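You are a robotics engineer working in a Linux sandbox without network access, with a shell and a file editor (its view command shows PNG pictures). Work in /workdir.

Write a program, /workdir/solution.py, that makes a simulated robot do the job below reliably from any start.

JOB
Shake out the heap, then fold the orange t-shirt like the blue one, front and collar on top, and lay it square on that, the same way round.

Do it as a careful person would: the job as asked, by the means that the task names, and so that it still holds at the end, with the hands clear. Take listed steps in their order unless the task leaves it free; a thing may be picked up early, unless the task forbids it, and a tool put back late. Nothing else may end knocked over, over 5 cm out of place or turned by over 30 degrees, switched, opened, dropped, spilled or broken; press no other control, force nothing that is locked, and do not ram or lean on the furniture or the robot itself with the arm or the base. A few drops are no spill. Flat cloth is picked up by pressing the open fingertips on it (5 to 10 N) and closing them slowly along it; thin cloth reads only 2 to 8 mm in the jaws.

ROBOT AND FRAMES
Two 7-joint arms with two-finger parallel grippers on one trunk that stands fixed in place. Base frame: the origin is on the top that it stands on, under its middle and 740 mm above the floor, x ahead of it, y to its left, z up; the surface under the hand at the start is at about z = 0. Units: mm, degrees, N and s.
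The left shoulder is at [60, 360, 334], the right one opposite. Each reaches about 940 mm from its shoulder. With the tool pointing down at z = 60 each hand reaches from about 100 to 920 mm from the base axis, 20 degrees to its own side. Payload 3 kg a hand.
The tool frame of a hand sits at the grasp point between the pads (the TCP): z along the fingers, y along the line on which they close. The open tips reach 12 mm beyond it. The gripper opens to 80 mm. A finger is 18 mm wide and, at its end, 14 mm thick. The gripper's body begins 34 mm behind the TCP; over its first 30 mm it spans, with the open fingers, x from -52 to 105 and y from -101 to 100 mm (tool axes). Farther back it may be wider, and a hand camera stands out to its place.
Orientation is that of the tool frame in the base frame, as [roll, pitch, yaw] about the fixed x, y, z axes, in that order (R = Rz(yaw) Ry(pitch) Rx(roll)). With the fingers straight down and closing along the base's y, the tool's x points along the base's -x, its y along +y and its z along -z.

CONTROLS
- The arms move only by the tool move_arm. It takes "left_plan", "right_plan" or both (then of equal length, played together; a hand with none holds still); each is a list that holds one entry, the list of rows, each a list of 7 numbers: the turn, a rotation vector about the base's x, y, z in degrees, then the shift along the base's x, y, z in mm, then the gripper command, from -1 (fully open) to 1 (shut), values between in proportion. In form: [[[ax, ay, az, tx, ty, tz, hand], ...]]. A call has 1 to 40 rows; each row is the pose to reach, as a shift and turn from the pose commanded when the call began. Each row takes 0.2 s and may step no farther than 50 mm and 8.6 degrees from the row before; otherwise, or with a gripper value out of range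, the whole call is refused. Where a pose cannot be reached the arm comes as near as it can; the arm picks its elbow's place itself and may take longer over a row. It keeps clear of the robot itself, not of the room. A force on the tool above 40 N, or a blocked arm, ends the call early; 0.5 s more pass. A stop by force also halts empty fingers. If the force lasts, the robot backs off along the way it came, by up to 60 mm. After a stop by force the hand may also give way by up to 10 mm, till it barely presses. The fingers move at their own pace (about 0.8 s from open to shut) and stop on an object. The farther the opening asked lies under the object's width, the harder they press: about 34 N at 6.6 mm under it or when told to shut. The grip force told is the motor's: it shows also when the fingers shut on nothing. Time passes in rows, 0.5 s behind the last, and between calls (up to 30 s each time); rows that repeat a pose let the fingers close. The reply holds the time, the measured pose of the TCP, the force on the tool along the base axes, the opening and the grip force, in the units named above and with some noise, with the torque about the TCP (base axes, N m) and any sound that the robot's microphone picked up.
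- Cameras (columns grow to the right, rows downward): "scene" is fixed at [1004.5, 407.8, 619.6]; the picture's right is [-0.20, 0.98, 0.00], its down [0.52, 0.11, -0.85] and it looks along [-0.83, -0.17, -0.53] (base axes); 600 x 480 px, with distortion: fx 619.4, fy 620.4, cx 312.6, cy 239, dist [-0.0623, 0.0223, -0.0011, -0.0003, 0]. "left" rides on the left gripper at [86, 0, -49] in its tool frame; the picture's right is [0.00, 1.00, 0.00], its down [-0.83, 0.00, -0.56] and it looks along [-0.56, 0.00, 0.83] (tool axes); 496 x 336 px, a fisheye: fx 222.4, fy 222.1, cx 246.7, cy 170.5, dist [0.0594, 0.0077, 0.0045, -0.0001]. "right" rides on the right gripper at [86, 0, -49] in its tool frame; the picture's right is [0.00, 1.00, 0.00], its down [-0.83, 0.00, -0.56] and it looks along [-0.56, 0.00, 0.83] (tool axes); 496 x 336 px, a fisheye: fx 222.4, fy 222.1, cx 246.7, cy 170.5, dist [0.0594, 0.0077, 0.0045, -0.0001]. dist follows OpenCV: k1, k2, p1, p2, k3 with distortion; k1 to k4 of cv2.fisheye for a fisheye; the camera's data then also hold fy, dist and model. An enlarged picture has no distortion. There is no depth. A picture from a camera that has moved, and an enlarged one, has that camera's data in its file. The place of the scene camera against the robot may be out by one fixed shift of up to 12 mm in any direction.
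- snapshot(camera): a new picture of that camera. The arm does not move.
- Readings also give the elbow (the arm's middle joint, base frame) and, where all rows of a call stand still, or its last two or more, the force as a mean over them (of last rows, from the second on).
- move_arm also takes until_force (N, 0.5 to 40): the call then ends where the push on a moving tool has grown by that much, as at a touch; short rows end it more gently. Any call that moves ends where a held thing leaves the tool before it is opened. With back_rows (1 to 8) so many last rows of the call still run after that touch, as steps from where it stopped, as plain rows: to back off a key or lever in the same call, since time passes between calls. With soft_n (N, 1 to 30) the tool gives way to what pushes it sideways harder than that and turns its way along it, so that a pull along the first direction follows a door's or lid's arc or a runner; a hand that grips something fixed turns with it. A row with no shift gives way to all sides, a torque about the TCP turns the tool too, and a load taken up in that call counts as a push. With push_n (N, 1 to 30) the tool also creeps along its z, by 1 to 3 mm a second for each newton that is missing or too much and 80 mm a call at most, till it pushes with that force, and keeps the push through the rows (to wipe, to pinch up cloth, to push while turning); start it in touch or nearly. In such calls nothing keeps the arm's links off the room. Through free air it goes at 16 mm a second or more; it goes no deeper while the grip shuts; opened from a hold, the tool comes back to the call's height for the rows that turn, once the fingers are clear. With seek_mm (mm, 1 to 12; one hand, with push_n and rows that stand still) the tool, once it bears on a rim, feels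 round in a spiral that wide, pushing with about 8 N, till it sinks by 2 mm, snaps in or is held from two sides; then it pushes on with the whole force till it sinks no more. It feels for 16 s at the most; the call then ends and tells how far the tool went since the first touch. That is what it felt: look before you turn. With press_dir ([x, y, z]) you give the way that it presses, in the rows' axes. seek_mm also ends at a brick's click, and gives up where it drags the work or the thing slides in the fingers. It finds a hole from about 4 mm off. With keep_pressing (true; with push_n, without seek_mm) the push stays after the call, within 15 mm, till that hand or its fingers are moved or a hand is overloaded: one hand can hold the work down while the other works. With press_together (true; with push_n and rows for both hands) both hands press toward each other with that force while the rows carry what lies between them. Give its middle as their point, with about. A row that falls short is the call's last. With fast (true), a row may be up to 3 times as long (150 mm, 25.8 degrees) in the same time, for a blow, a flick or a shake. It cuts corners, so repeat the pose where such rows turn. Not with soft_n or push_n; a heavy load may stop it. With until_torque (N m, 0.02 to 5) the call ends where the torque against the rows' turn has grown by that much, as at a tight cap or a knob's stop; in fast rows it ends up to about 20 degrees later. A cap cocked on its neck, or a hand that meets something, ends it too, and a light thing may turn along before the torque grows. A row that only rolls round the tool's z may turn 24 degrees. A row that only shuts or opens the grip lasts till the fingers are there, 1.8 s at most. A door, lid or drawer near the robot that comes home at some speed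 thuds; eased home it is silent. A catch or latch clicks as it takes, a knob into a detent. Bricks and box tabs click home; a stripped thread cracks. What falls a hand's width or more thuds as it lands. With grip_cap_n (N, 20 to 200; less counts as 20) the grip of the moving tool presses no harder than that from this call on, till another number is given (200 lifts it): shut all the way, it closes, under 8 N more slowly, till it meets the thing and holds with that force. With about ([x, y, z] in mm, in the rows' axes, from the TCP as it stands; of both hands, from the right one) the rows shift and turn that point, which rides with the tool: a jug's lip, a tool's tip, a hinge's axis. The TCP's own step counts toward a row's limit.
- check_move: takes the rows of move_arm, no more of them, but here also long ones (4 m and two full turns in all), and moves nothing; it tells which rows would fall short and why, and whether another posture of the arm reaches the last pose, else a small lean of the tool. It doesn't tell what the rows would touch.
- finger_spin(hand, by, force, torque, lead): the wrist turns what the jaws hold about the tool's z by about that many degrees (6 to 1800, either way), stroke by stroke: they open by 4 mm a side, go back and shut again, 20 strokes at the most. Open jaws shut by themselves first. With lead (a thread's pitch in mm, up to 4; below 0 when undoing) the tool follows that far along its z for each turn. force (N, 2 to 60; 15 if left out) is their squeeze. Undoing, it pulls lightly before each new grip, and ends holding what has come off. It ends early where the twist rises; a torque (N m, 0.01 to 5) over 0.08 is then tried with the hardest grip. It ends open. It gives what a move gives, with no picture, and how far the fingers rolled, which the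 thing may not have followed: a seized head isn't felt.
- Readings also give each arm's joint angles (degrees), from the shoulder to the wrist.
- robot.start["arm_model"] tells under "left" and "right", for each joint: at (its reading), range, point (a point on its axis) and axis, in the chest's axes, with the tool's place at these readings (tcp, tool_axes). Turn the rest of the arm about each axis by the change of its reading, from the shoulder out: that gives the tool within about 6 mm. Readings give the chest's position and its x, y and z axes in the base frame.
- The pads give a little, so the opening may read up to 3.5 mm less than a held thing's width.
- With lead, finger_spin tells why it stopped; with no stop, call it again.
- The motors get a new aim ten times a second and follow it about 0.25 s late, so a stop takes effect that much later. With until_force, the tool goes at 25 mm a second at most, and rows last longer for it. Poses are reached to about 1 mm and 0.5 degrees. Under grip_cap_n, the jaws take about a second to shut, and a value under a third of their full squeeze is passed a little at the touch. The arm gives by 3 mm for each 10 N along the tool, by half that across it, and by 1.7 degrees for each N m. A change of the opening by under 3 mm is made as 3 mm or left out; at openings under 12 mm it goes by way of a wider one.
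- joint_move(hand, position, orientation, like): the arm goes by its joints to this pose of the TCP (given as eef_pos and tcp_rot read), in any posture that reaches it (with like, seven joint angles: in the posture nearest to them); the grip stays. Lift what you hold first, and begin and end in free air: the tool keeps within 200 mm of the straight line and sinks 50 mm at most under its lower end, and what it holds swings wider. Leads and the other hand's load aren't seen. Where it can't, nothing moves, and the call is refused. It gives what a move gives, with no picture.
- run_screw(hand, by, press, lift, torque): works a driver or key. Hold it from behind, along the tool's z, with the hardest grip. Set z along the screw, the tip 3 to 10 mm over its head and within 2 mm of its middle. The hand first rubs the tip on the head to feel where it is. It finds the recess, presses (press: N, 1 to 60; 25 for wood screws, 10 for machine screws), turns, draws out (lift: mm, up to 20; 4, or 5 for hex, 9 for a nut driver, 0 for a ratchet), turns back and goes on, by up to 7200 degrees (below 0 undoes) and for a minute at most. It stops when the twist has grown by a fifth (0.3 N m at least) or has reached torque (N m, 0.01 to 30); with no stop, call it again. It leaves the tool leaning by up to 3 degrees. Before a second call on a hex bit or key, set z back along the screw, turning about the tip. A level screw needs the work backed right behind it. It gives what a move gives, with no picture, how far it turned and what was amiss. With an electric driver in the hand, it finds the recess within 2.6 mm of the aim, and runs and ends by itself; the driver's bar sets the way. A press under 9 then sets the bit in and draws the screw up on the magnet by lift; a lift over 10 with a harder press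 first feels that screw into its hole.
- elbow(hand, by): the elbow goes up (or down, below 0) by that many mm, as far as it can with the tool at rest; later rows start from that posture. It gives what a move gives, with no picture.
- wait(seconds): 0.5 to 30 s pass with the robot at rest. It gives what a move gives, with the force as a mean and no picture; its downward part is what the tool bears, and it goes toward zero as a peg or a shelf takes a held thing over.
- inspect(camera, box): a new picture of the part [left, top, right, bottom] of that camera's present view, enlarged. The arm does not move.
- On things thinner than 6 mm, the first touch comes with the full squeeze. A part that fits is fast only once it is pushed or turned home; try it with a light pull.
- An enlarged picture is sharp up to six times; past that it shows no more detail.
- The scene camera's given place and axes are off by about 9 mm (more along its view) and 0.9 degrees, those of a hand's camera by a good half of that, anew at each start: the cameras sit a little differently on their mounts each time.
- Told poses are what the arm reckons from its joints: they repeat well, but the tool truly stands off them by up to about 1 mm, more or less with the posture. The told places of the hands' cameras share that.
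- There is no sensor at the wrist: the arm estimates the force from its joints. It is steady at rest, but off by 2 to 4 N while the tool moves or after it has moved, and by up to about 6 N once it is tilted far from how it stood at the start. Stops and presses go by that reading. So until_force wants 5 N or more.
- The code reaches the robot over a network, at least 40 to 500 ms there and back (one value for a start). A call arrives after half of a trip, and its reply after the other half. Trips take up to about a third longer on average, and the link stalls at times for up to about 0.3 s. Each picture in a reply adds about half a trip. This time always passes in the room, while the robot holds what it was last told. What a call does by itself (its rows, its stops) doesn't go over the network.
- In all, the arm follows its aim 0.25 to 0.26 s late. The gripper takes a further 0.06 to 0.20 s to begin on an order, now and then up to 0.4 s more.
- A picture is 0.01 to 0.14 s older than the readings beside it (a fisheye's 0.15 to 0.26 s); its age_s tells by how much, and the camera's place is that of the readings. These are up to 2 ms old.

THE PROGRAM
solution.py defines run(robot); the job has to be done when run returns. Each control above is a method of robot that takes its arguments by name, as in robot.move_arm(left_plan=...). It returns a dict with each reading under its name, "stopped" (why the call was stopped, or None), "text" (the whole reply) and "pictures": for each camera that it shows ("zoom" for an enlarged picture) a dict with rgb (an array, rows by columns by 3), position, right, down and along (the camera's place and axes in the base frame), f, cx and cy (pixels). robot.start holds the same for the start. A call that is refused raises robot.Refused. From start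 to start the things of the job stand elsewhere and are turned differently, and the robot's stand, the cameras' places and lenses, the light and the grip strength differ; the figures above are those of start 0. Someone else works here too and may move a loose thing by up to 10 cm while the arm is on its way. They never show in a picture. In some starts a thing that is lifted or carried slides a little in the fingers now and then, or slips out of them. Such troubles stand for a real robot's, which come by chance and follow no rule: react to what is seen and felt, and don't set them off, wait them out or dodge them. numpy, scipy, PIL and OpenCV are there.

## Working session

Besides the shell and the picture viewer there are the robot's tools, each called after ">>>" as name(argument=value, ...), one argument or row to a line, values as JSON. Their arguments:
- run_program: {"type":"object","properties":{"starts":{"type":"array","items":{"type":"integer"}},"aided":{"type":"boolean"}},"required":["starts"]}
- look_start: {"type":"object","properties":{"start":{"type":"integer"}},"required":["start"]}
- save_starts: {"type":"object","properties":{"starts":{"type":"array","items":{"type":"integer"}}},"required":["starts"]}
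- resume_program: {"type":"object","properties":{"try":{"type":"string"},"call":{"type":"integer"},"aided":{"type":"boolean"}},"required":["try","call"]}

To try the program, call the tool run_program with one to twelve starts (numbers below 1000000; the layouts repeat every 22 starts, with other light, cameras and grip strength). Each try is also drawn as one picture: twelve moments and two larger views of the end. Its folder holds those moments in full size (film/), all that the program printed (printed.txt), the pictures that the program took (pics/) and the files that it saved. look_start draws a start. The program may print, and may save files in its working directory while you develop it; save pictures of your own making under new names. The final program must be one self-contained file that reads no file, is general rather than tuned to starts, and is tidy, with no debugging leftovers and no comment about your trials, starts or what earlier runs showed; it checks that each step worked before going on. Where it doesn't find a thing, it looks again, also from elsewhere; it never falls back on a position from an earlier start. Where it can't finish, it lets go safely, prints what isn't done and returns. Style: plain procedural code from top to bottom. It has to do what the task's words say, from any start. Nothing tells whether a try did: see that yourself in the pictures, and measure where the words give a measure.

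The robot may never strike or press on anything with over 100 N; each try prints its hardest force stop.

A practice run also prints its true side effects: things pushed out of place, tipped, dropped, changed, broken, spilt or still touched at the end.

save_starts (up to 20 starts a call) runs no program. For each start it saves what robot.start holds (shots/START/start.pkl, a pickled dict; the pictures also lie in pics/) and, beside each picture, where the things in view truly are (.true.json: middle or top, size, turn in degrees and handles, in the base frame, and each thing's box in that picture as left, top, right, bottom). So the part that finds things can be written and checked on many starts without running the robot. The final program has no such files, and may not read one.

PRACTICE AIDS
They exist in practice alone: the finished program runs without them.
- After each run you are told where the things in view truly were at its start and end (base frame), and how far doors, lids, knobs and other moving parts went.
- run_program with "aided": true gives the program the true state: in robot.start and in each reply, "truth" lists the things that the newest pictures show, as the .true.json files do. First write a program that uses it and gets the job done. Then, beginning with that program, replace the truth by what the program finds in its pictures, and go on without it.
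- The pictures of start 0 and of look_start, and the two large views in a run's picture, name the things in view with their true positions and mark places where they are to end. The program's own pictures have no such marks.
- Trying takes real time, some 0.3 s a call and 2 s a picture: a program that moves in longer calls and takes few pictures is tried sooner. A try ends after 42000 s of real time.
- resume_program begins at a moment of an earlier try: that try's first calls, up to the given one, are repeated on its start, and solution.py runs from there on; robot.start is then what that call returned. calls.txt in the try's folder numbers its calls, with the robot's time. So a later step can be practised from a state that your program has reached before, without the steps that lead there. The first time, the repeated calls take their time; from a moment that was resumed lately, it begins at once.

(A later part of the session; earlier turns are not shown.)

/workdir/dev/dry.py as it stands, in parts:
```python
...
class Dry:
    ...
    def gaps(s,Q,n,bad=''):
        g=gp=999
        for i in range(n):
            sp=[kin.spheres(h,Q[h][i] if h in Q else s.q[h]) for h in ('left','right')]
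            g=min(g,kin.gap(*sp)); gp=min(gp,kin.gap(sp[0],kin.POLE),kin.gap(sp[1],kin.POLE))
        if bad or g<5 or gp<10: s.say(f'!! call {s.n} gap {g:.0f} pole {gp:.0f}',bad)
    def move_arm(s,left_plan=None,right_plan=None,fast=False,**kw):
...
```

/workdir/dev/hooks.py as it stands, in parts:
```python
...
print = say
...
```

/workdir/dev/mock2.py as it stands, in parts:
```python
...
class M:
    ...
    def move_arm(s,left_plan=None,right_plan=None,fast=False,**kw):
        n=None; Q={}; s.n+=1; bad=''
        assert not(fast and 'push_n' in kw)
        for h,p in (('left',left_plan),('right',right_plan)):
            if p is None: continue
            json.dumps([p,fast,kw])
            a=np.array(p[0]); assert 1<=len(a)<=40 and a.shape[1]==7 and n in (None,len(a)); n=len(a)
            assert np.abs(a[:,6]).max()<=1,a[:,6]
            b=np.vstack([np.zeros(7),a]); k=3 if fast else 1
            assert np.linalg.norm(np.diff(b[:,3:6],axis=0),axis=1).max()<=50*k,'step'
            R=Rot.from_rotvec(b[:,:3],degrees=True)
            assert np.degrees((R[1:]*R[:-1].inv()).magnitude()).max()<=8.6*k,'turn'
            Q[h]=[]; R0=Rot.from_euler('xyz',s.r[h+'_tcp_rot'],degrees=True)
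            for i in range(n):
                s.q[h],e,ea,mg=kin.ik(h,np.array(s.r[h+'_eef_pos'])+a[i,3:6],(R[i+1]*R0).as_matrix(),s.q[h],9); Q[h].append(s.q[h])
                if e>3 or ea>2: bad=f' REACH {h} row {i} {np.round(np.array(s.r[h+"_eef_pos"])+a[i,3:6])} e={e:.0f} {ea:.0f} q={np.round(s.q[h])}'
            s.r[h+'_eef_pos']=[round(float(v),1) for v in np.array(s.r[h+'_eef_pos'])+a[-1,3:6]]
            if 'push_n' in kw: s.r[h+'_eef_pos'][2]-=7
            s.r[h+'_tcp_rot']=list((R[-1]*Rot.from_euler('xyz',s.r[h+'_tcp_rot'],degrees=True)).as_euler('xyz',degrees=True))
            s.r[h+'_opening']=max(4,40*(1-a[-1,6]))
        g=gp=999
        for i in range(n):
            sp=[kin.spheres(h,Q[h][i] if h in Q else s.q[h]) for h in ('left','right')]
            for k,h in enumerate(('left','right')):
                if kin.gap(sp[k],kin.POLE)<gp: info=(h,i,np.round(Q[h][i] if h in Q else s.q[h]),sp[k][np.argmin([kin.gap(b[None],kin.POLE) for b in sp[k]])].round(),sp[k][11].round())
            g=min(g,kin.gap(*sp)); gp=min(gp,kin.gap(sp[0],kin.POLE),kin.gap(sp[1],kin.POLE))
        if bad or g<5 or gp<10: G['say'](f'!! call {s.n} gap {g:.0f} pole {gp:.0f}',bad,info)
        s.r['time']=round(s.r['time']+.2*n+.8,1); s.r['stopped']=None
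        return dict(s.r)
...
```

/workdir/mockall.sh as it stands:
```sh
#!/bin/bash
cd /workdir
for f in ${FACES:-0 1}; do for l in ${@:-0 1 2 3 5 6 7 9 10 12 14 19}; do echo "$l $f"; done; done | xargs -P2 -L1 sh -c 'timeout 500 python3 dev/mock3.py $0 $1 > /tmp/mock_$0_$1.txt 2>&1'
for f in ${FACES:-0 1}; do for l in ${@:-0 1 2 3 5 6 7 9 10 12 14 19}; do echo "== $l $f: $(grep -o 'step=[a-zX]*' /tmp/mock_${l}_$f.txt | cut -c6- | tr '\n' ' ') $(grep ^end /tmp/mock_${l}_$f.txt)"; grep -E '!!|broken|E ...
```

```bash
cd /workdir; python3 - <<'E'
p='dev/dry.py'; s=open(p).read()
s=s.replace('''            g=min(g,kin.gap(*sp));''','''            if kin.gap(*sp)<g:
                D=np.linalg.norm(sp[0][:,None,:3]-sp[1][None,:,:3],axis=2)-sp[0][:,None,3]-sp[1][None,:,3]; a,b=np.unravel_index(D.argmin(),D.shape)
                info=f"row {i}/{n} {list(Q)} L{a}{sp[0][a,:3].round()} R{b}{sp[1][b,:3].round()} q3 {[int((Q[h][i] if h in Q else s.q[h])[2]) for h in ('left','right')]}"
            g=min(g,kin.gap(*sp));''').replace("pole {gp:.0f}',bad)","pole {gp:.0f}',bad,info)")
open(p,'w').write(s)
E
FACES="0 1" ./mockall.sh
```

```text
== 0 0: start line line line tips tips hem sleeve folded  end t=206 c=115 real=9
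== 1 0: start start start line line line tips tips hem sleeve folded carried  end t=235 c=130 real=10
== 2 0: start line line line tips tips hem sleeve folded carried  end t=226 c=124 real=9
== 3 0: start line line line tips tips hem sleeve folded  end t=212 c=118 real=9
!! call 48 gap -5 pole 45  row 4/10 ['left'] L7[196.  24. 374.] R10[197. -65. 336.] q3 [7, 27]
!! call 92 gap -39 pole 93  row 4/10 ['right'] L10[252. 100. 391.] R7[252.  44. 420.] q3 [3, 3]
!! call 96 gap -18 pole 79  row 6/7 ['right'] L20[164.  46. 228.] R20[186. -66. 231.] q3 [-4, -4]
!! call 97 gap -21 pole 79  row 5/7 ['right'] L20[164.  46. 228.] R20[172. -65. 230.] q3 [-4, -8]
== 5 0: start line line line tips tips hem sleeve folded  end t=206 c=115 real=9
!! call 89 gap -46 pole 141  row 4/10 ['left'] L3[362.  48. 361.] R9[390.   9. 354.] q3 [2, 4]
== 6 0: start line line line tips tips hem sleeve folded  end t=206 c=115 real=9
!! call 89 gap -46 pole 141  row 4/10 ['left'] L3[362.  47. 361.] R9[390.   9. 354.] q3 [2, 4]
== 7 0: start start line line line tips tips hem sleeve folded  end t=209 c=118 real=9
!! call 61 gap -13 pole 67  row 4/10 ['left'] L7[274. -40. 421.] R10[ 276. -125.  393.] q3 [2, 0]
!! call 95 gap -10 pole 104  row 6/7 ['right'] L20[191.  50. 227.] R20[213. -70. 230.] q3 [-2, 2]
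!! call 96 gap -13 pole 104  row 5/7 ['right'] L20[191.  50. 227.] R20[200. -68. 229.] q3 [-2, -4]
== 9 0: start start start line line line tips tips hem sleeve folded  end t=214 c=122 real=9
!! call 94 gap -41 pole 98  row 4/10 ['right'] L10[271. 100. 391.] R7[267.  45. 417.] q3 [2, 3]
!! call 98 gap -14 pole 96  row 6/7 ['right'] L20[182.  48. 228.] R20[205. -68. 230.] q3 [-2, 1]
!! call 99 gap -16 pole 96  row 5/7 ['right'] L20[182.  48. 228.] R20[192. -67. 230.] q3 [-2, -4]
== 10 0: start start start start start start start start start start start start start start start start start start line line line tips tips hem sleeveX sleeveX line tips tips hem sleeveX sleeveX line tips tips hem sleeveX sleeveX line tips tips hem sleeveX sleeveX line tips tips  end t=657 c=404 real=25
step broken off: a sleeve is out of reach
Not done: the orange t-shirt does not lie neatly folded on the blue one.
== 12 0: start start start start start start start start start start start start start start start start line line line tips tips hem sleeve folded  end t=369 c=241 real=17
!! call 185 gap -41 pole 103  row 4/10 ['right'] L10[287.  62. 391.] R7[276.  10. 422.] q3 [2, 2]
!! call 189 gap -5 pole 96  row 5/7 ['right'] L20[187.  37. 225.] R20[206. -88. 234.] q3 [-1, -4]
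!! call 190 gap -8 pole 96  row 5/7 ['right'] L20[187.  37. 225.] R20[179. -87. 227.] q3 [-1, -9]
== 14 0: start line line line tips tips hem sleeve folded  end t=206 c=115 real=8
== 19 0: start line line line tips tips hem sleeve folded  end t=206 c=115 real=8
== 0 1: start line line line tips tips line tips tips hem line tips tips hem sleeve folded  end t=318 c=175 real=12
== 1 1: start start start line line line tips tips line tips tips hem line tips tips hem sleeve folded carried  end t=348 c=190 real=12
== 2 1: start line line line tips tips line tips tips hem line tips tips hem sleeve folded carried  end t=339 c=184 real=12
== 3 1: start line line line tips tips line tips tips hem line tips tips hem sleeve folded  end t=324 c=178 real=12
!! call 48 gap -5 pole 45  row 4/10 ['left'] L7[196.  24. 374.] R10[197. -65. 336.] q3 [7, 27]
!! call 52 gap 140 pole -3  row 9/10 ['right'] L16[ 84. 370. 612.] R9[188. 131. 654.] q3 [0, 4]
!! call 71 gap -2 pole 64  row 5/10 ['left'] L7[201.  12. 409.] R10[217. -76. 364.] q3 [7, 17]
!! call 108 gap -2 pole 64  row 5/10 ['left'] L7[201.  12. 409.] R10[217. -76. 364.] q3 [7, 23]
== 5 1: start line line line tips tips line tips tips hem line tips tips hem sleeve folded  end t=320 c=176 real=11
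!! call 143 gap -46 pole 141  row 4/10 ['left'] L3[362.  48. 361.] R9[390.   9. 354.] q3 [2, 4]
== 6 1: start line line line tips tips line tips tips hem line tips tips hem sleeve folded  end t=320 c=176 real=11
!! call 143 gap -46 pole 141  row 4/10 ['left'] L3[362.  47. 361.] R9[390.   9. 354.] q3 [2, 4]
== 7 1: start start line line line tips tips line tips tips hem line tips tips hem sleeve folded  end t=322 c=179 real=12
!! call 77 gap -17 pole 52  row 3/10 ['left'] L3[278. -53. 406.] R10[ 278. -123.  393.] q3 [3, 0]
!! call 115 gap -16 pole 52  row 3/10 ['left'] L3[280. -54. 406.] R10[ 278. -125.  393.] q3 [3, 0]
!! call 149 gap -10 pole 104  row 6/7 ['right'] L20[191.  50. 227.] R20[213. -70. 230.] q3 [-2, 2]
!! call 150 gap -13 pole 104  row 5/7 ['right'] L20[191.  50. 227.] R20[200. -68. 229.] q3 [-2, -4]
== 9 1: start start start line line line tips tips line tips tips hem line tips tips hem sleeve folded  end t=326 c=182 real=12
!! call 147 gap -41 pole 98  row 4/10 ['right'] L10[271. 100. 391.] R7[267.  45. 417.] q3 [2, 3]
!! call 151 gap -14 pole 96  row 6/7 ['right'] L20[182.  48. 228.] R20[205. -68. 230.] q3 [-2, 1]
!! call 152 gap -16 pole 96  row 5/7 ['right'] L20[182.  48. 228.] R20[192. -67. 230.] q3 [-2, -4]
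== 10 1: start start start start start start start start start start start start start start start start start start line line line tips tips line tips tips hem line tips tips hem sleeveX sleeveX line tips tips hem sleeveX sleeveX line tips tips hem sleeveX sleeveX line tips tips hem  end t=690 c=420 real=26
step broken off: a sleeve is out of reach
Not done: the orange t-shirt does not lie neatly folded on the blue one.
== 12 1: start start start start start start start start start start start start start start start start line line line tips tips line tips tips hem line tips tips hem sleeve folded  end t=480 c=301 real=20
!! call 171 gap -15 pole 56  row 3/10 ['right'] L10[271. 124. 393.] R1[281.  53. 406.] q3 [0, 3]
!! call 208 gap -15 pole 56  row 3/10 ['right'] L10[271. 124. 393.] R1[281.  53. 406.] q3 [0, 3]
!! call 238 gap -41 pole 103  row 4/10 ['right'] L10[287.  62. 391.] R7[276.  10. 422.] q3 [2, 2]
!! call 242 gap -5 pole 96  row 5/7 ['right'] L20[187.  37. 225.] R20[206. -88. 234.] q3 [-1, -4]
== 14 1: start line line line tips tips line tips tips hem line tips tips hem sleeve folded  end t=320 c=176 real=12
== 19 1: start line line line tips tips line tips tips hem line tips tips hem sleeve folded  end t=320 c=176 real=11
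```

```bash
cd /workdir; python3 - <<'E'
import numpy as np,sys
sys.path.insert(0,'/workdir/dev'); import kin
G={}; exec(open('dev/core.py').read(),G); G['now'].update(G['PARK'])
for h,p in (('left',[238,57,16,-90,0,10,0]),('right',[238,-87,16,90,0,-10,0])):
    p=np.array(p,float); w,fl=G['wrist'](h,p); r=np.linalg.norm(w); az=np.angle(G['flat'](fl),deg=True); s=G['SIDE'][h]
    up=np.degrees(np.arcsin(w[2]/r)+np.arccos((327**2+r*r-393**2)/(2*327*r))); bend=206.7-np.degrees(np.arccos((327**2+393**2-r*r)/(2*327*393)))
    L=[-s*az,75.4-up,0,bend,0,104.6+up-bend,s*(p[3]-az)]
    q,e,ea,mg=kin.ik(h,p[:3],G['tool_axes'](p).T,L,40); t,M,P,A=kin.fk(h,q)
    print(np.round(L),q.round(),e); print(P.round()); print('model wrist',(w+[60,360*s,334]).round(),'flange',(fl+[60,360*s,334]).round(), G['leaned'](h,p))
E
head -20 /tmp/mock_12_0.txt | cut -c1-200; grep -B3 -A3 'out of reach' /tmp/mock_10_0.txt | head -12 | cut -c1-200
```

```text
[ 56.  21.   0. 165.   0.  -6. -34.] [ 43.  22.  10. 164.  -9. -14. -29.] 1.4210854715202004e-13
[[ 60. 360. 334.]
 [ 60. 360. 334.]
 [147. 279. 627.]
 [192. 217. 596.]
 [196. 169. 206.]
 [196. 169. 206.]
 [238.  74. 114.]]
model wrist [186. 163. 210.] flange [238.  93. 223.] [ 2.380000e+02  5.700000e+01  1.600000e+01 -9.000000e+01 -6.123234e-16
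  1.000000e+01  0.000000e+00]
[ 53.  20.   0. 169.   0.  -9. -37.] [ 41.  21.   7. 168. -13. -17. -29.] 2.360884497795176e-13
[[  60. -360.  334.]
 [  60. -360.  334.]
 [ 147. -284.  628.]
 [ 197. -225.  598.]
 [ 196. -199.  206.]
 [ 196. -199.  206.]
 [ 238. -104.  114.]]
model wrist [ 182. -190.  211.] flange [ 238. -123.  223.] [ 2.380000e+02 -8.700000e+01  1.600000e+01  9.000000e+01 -6.123234e-16
 -1.000000e+01  0.000000e+00]
survey t=18 c=15 (277.1925951086956+290.4964900362319j) ('(415,56)@-127', 41, [546.0, 257.0, 257.0, 428.0], [[3.6, 4.4, -1.3, 0.0, 0.0, -0.1], [7.5, -4.0, -2.3, 0.3, 0.0, -0.5]])
   pile (415,56)@-127 []
L1 t=24 c=19 real=4 step=start None
L2 t=28 c=22 real=4 step=start None
L3 t=31 c=25 real=4 step=start None
survey t=50 c=40 (264.25873196659074+261.51765375854217j) ('(416,48)@-127', 42, [415.0, 199.0, 308.0, 442.0], [[-0.5, -1.9, 1.3, 0.3, -0.1, -0.0], [-0.4, -0.9, -0.1, 0.2, -0.1, -0.1]])
   pile (416,48)@-127 []
L4 t=56 c=44 real=6 step=start mid (228,268) area 7 print 0 whole False held []
L5 t=60 c=47 real=6 step=start None
L6 t=64 c=50 real=6 step=start None
survey t=82 c=65 (269.11764705882354+265.146110056926j) ('(419,56)@-127', 49, [421.0, 197.0, 310.0, 442.0], [[0.0, 0.0, 0.0, 0.0, 0.0, 0.0], [0.0, 0.0, 0.0, 0.0, 0.0, 0.0]])
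   pile (419,56)@-127 []
L7 t=89 c=69 real=8 step=start mid (228,268) area 7 print 0 whole False held []
L8 t=92 c=72 real=8 step=start None
L9 t=96 c=75 real=8 step=start None
survey t=115 c=90 (268.1741946197277+270.8668216539356j) ('(414,56)@-127', 48, [436.0, 217.0, 294.0, 424.0], [[-0.1, -0.9, 0.2, 0.1, -0.0, -0.0], [0.0, 0.0, 0.0, 0.0, 0.0, 0.0]])
   pile (414,56)@-127 []
L10 t=121 c=94 real=9 step=start None
L11 t=125 c=97 real=9 step=start None
L12 t=128 c=100 real=10 step=start None
L24 t=313 c=212 real=16 step=hem mid (442,-30) area 113 print 0 whole True held []
   fit 87 1.00 (632,-30)@-0
   top (2,-0)@-0 True [[182, 187, 187], [182, 187, 187]]
step broken off: a sleeve is out of reach
   recover t=313 c=212 l[400, 500, 340, -60, 0, 0] op 34.0 r[490, 31, 462, 90, 0, 22] op 34.0 ['[z15.4 F0', '5]', '[z15.4 F0', '5]']
L25 t=317 c=216 real=16 step=sleeveX mid (442,-30) area 113 print 0 whole True held []
   fit 87 1.00 (632,-30)@0
   top (2,0)@0 True [[182, 187, 187], [182, 189, 187]]
step broken off: a sleeve is out of reach
   recover t=317 c=216 l[400, 500, 340, -60, 0, 0] op 34.0 r[442, 31, 462, 90, 0, 22] op 34.0 ['[z15.4 F0', '5]', '[z15.4 F0', '5]']
L26 t=319 c=219 real=16 step=sleeveX mid (442,-30) area 113 print 0 whole True held []
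   pinch t=330 c=224 l[279, 83, 14, -45, 0, 0] op 5 [z15.4 F0 5]
```

```bash
cd /workdir; wc -l dev/parts/*.py dev/hooks.py
```

```text
  115 dev/parts/1_head.py
  172 dev/parts/2_arms.py
  356 dev/parts/3_sight.py
  137 dev/parts/4_cloth.py
  178 dev/parts/5_spread.py
  193 dev/parts/6_fold.py
  107 dev/hooks.py
 1258 total
```

```bash
cd /workdir; cat dev/parts/1_head.py dev/parts/2_*.py
```

```text
"""Shakes out the orange t-shirt, folds it like the blue one and lays it square on that.

The shirt is passed from tip to tip till it hangs by its sleeves, then laid face down by its hem. Its
sleeves are folded in, it is lifted by the shoulders and laid onto the pile in an S, front and collar
on top. Every step is chosen from a new picture, so a step that failed is simply done again.

Places on the table are complex numbers, x + iy in mm. A frame is a pair (origin, direction).
A pose of a hand is [x, y, z, yaw, lean x, lean y, opening]: at yaw 0 the fingers close along y with
the camera on the robot's side, and the wrist leans by so many degrees toward x and y.
"""
import cv2
import numpy as np
from scipy.optimize import least_squares
from scipy.spatial import ConvexHull
from scipy.spatial.transform import Rotation

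HANDS = ("left", "right")
OTHER = {"left": "right", "right": "left"}
SIDE = {"left": 1, "right": -1}
SHOULDER = {"left": 60 + 360j, "right": 60 - 360j}
SHOULDER_Z, UPPER_ARM, FOREARM = 334, 327, 393
CAMERA = np.array([86.0, 0, -49])
PARK = {h: np.array([400, 500 * SIDE[h], 340, -60 * SIDE[h], 0, 0, 80.0]) for h in HANDS}
# Balls (x, y, z, radius) that enclose a hand, in its tool frame, and the trunk, in the base frame.
HAND_BALLS = np.array([[0, y, -68, 36] for y in (-70, -35, 0, 35, 70)]
                      + [[0, 0, z, r] for z, r in ((-120, 50), (-165, 52), (-207, 58), (-245, 52))]
                      + [[86, 0, -52, 27], [0, 30, -15, 20], [0, -30, -15, 20]], float)
TRUNK_BALLS = np.array([[0, 0, z, 55 if z < 160 else 25] for z in range(30, 800, 55)], float)
UNDERSIDE = np.array([[x, y, -36] for x in (-25, 25) for y in (-90, -45, 45, 90)] + [[100, 0, -34]], float)
# At this height of the tool its fingertips press on thin cloth but just miss the bare table.
PINCH_Z = 13.4

# Half outlines: the real part runs toward the collar, the imaginary part to the side.
TOP = [-13, -1 + 46j, -27 + 100j, -42 + 140j, -58 + 170j]
SLEEVE = [-100 + 218j, -170 + 185j, -168 + 146j]
HEM = [0, 143j, -70 + 143j]
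FOLDED = [87, 94 + 43j, 64 + 84j, -84 + 77j, -95]
COLLAR = np.array([70 - 50j, 55 - 39j, 44 - 25j, 38, 44 + 25j, 55 + 39j, 70 + 50j])
FOLD_LINE = 88
# How far the shirt hangs down from one tip, from two tips and from its hem.
TIP_DROP, TIPS_DROP, HEM_DROP = 420, 290, 346
TIPS_SPAN, HEM_SPAN, SHOULDER_SPAN = 368, 256, 144
ROUNDS = 24

CELL = 2.5
GRID = np.arange(-100, 950, CELL)[:, None] + 1j * np.arange(-850, 850, CELL)

now = {}
scene = {}


# ---------------------------------------------------------------- plane geometry

def unit(v):
    return v / (np.abs(v) + 1e-9)


def heading(degrees):
    return np.exp(1j * np.radians(degrees))


def pair_angle(v):
    """Direction of v in degrees, counted so that 90 (from the right hand to the left) is the middle."""
    return (np.angle(v, deg=True) + 90) % 360 - 90


def over(x):
    return np.maximum(x, 0)


def place(frame, local):
    return frame[0] + frame[1] * local


def local(frame, p):
    return (p - frame[0]) / frame[1]


def in_space(p, z):
    return np.stack(np.broadcast_arrays(np.real(p), np.imag(p), z), -1)


def flat(xy):
    return xy[..., 0] + 1j * xy[..., 1]


def length(v):
    return np.linalg.norm(v, axis=-1, keepdims=True) + 1e-9


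def mirrored(half):
    """The whole outline, from the end of one half round to the end of the other."""
    half = np.array(half, complex)
    return np.r_[half[half.imag > 0][::-1].conj(), half]


def convex_sides(corners):
    sides = ConvexHull(np.c_[corners.real, corners.imag]).equations
    return flat(sides), -sides[:, 2]


def outside(sides, p):
    """How far p lies outside a convex shape (below 0: inside)."""
    return ((np.asarray(p)[..., None] * sides[0].conj()).real - sides[1]).max(-1)


def off_pile(p):
    return outside(convex_sides(place(scene["pile"], mirrored(FOLDED))), p)


def height(p, slope=45):
    """Height of what cloth at p lies on; beside the pile it slopes down to the table."""
    return scene["pile_top"] * np.clip(1 - off_pile(p) / slope, 0, 1)


# ---------------------------------------------------------------- the arms

def pose(p, z, yaw, lean=0, opening=0):
    return np.stack(np.broadcast_arrays(np.real(p), np.imag(p), z, yaw, np.real(lean), np.imag(lean), opening), -1) * 1.0


def lean_of(poses):
    return flat(poses[..., 4:])


def leaning(lean):
    return Rotation.from_rotvec(in_space(1j * lean, 0).reshape(-1, 3), degrees=True)


def tool_axes(poses):
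    """The tool's x, y and z as rows."""
    yaw = heading(poses[..., 3])
    upright = np.stack([in_space(-yaw, 0), in_space(1j * yaw, 0), in_space(0 * yaw, -1)], -2)
    return upright @ leaning(lean_of(poses)).inv().as_matrix().reshape(upright.shape)


def turn_of(poses):
    return Rotation.from_matrix(tool_axes(poses).swapaxes(-1, -2))


def across(v, axis):
    v = v - (v * axis).sum(-1, keepdims=True) * axis
    return v / length(v)


def wrist(h, poses):
    """The wrist's middle and the flange, as seen from the shoulder."""
    slant = heading(abs(lean_of(poses)))
    up = in_space(unit(lean_of(poses)) * slant.imag, slant.real)
    flange = poses[..., :3] + 210 * up - in_space(SHOULDER[h], SHOULDER_Z)
    return flange - 88 * across(flange, up), flange


def leaned(h, poses):
    """The poses, leaning just enough to keep the wrist in easy reach; near the table the jaws stay level."""
    tried = np.repeat(poses[..., None, :], 28, -2)
    radial, yaw, free = flat(tried) - SHOULDER[h], heading(tried[..., 3]), 1.5 * over(tried[..., 2] - 20)
    lean = lean_of(tried) + np.arange(0, 56, 2) * np.where(abs(radial) < 450, unit(unit(radial) + 2), -unit(radial))
    lean = np.clip((lean / yaw).real, -12 - free, 24 + free) + 1j * np.clip((lean / yaw).imag, -free, free)
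    tried[..., 4], tried[..., 5] = (lean * yaw).real, (lean * yaw).imag
    middle, flange = wrist(h, tried)
    strain = over(228 - length(middle)[..., 0]) + over(length(middle)[..., 0] - 690) + over(265 - abs(flat(flange)))
    return np.take_along_axis(tried, strain.round().argmin(-1)[..., None, None], -2)[..., 0, :]


def arm_balls(h, poses):
    w = wrist(h, poses)[0]
    reach = length(w)
    along = (UPPER_ARM**2 + reach**2 - FOREARM**2) / (2 * reach)
    elbow = w / reach * along + across(np.eye(3)[2], w / reach) * np.sqrt(over(UPPER_ARM**2 - along**2))
    links = [elbow + (w - elbow) * k for k in np.linspace(0, 1, 6)] + [elbow * k for k in (0, 0.35, 0.7)]
    links += [0 * w - [0, 0, down] for down in (90, 180, 270)]
    centres = np.concatenate([poses[..., None, :3] + HAND_BALLS[:, :3] @ tool_axes(poses),
                              np.stack(links, -2) + in_space(SHOULDER[h], SHOULDER_Z)], -2)
    return centres, np.r_[HAND_BALLS[:, 3], [66] * 9, 80, 80, 90]


def clearance(a, b):
    apart = np.linalg.norm(a[0][..., :, None, :] - b[0][..., None, :, :], axis=-1)
    return (apart - a[1][:, None] - b[1]).min((-1, -2))


def shut_hands():
    return [h for h in HANDS if now[h][6] == 0]


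def room(poses, others=None):
    """The least margin, in mm, of these poses to the arms' limits, the trunk, the pile and each other.

    Unless others tells where it is, a hand without poses is taken to hold still if shut, else to park.
    """
    others = others or {**PARK, **{h: now[h] for h in shut_hands()}}
    poses = {h: leaned(h, p) for h, p in poses.items()}
    balls = {h: arm_balls(h, poses.get(h, others[h])) for h in HANDS}
    margins = [clearance(balls["left"], balls["right"])]
    for h, p in poses.items():
        middle, flange = wrist(h, p)
        reach = length(middle)[..., 0]
        twist = SIDE[h] * (np.angle(flat(flange), deg=True) - p[..., 3]) - 45
        margins += [2 * (reach - 214), 2 * (706 - reach), 3 * (155 - abs(twist)),
                    clearance(balls[h], (TRUNK_BALLS[:, :3], TRUNK_BALLS[:, 3])) - 8]
        if "pile" in scene:
            low = p[..., None, :3] + UNDERSIDE @ tool_axes(p)
            margins.append(8 * (low[..., 2] - height(flat(low), 5) + 2).min(-1))
    return np.min(np.broadcast_arrays(*margins), 0)


def take_bearings(hands):
    """Takes the measured poses as those from which the next rows are counted."""
    for h in hands:
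        side, _, fingers = Rotation.from_euler("xyz", now["reply"][h + "_tcp_rot"], degrees=True).as_matrix().T
        lean = -unit(flat(fingers)) * np.degrees(np.arctan2(abs(flat(fingers)), -fingers[2]))
        middle = -90 * SIDE[h]
        yaw = middle + np.angle(-flat(leaning(-lean).apply(side)[0]) / heading(middle), deg=True)
        now[h] = np.r_[now["reply"][h + "_eef_pos"], yaw, lean.real, lean.imag, now.get(h, PARK[h])[6]]


def rows_through(ways, speed):
    """Rows from the present poses through the waypoints, in steps of at most speed mm."""
    stops = {h: np.vstack([now[h], leaned(h, np.array(way, ndmin=2))]) for h, way in ways.items()}
    legs = np.array([np.diff(s, axis=0) for s in stops.values()])
    need = np.maximum(length(legs[..., :3]) / speed, length(legs[..., 3:6]) / (speed / 6))
    counts = np.ceil(need.max(0)[:, 0]).astype(int)
    rows = {}
    for h, s in stops.items():
        rows[h] = np.vstack([np.linspace(a, b, n + 1)[1:] for a, b, n in zip(s, s[1:], counts)])
        rows[h][:, 6] = np.repeat(s[1:, 6], counts)
    return rows


def go(ways, speed=45, may_stop=False, **options):
    """Moves the hands through their waypoints; raises RuntimeError where that does not come off."""
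    rows = rows_through(rows_through(ways, speed), speed * 1.08)
    if room(rows, now).min() < min(-8, room({h: now[h] for h in rows}, now) - 2):
        raise RuntimeError("no room for the move")
    for first in range(0, len(next(iter(rows.values()))), 40):
        plans = {}
        for h in rows:
            part = rows[h][first:first + 40]
            turns = (turn_of(part) * turn_of(now[h]).inv()).as_rotvec(degrees=True)
            plans[h + "_plan"] = [np.c_[turns, part[:, :3] - now[h][:3], 1 - part[:, 6] / 40].tolist()]
        now["reply"] = reply = now["robot"].move_arm(**plans, **options, fast=speed > 45)
        now.update({h: rows[h][:first + 40][-1] for h in rows})
        if reply["stopped"] or any(length(now[h][:3] - reply[h + "_eef_pos"]) > 12 for h in rows):
            take_bearings(rows)
            if not may_stop:
                raise RuntimeError(reply["stopped"] or "a hand fell short")


def arc(h, goal):
    """Waypoints from the present pose round the arm's own shoulder, well above the table."""
    way = np.linspace(now[h], goal, 3 + int(length((goal - now[h])[:4])[0] / 90))
    ends = flat(way[[0, -1]]) - SHOULDER[h]
    p = SHOULDER[h] + np.linspace(*abs(ends), len(way)) * np.exp(1j * np.linspace(*np.angle(ends), len(way)))
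    return np.vstack([pose(p, np.maximum(way[:, 2], 150), way[:, 3], lean_of(way), goal[6])[1:-1], goal])


def swing(h, goal):
    """Takes an empty hand to this pose by its joints, with the elbow straight above the arm."""
    w, flange = wrist(h, goal)
    reach, bearing = length(w)[0], np.angle(flat(flange), deg=True)
    raised = np.degrees(np.arcsin(w[2] / reach) + np.arccos((UPPER_ARM**2 + reach**2 - FOREARM**2) / (2 * UPPER_ARM * reach)))
    bend = 206.7 - np.degrees(np.arccos((UPPER_ARM**2 + FOREARM**2 - reach**2) / (2 * UPPER_ARM * FOREARM)))
    joints = np.array([-SIDE[h] * bearing, 75.4 - raised, 0, bend, 0, 104.6 + raised - bend, SIDE[h] * (goal[3] - bearing)])
    try:
        now["reply"] = now["robot"].joint_move(hand=h, position=goal[:3].tolist(), like=joints.tolist(),
                                               orientation=turn_of(goal).as_euler("xyz", degrees=True).tolist())
    except now["robot"].Refused:
        return go({h: arc(h, goal)}, 100)
    take_bearings([h])
    if length(now[h][:3] - goal[:3]) > 12:
        raise RuntimeError(now["reply"]["stopped"] or "a hand fell short")


def travel(goals):
    """Takes the empty hands to these poses, the one with the freer way first. An empty hand with none parks."""
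    goals = {h: leaned(h, goals.get(h, PARK[h])) for h in HANDS if h not in shut_hands()}
    moving = [h for h in goals if length((goals[h] - now[h])[:6]) > 8]
    while moving:
        spare = {h: room({h: arc(h, goals[h])}, now).min() for h in moving}
        h = max(moving, key=spare.get)
        if spare[h] < 0 and OTHER[h] in moving:
            swing(OTHER[h], PARK[OTHER[h]])
        swing(h, goals[h])
        moving.remove(h)
```

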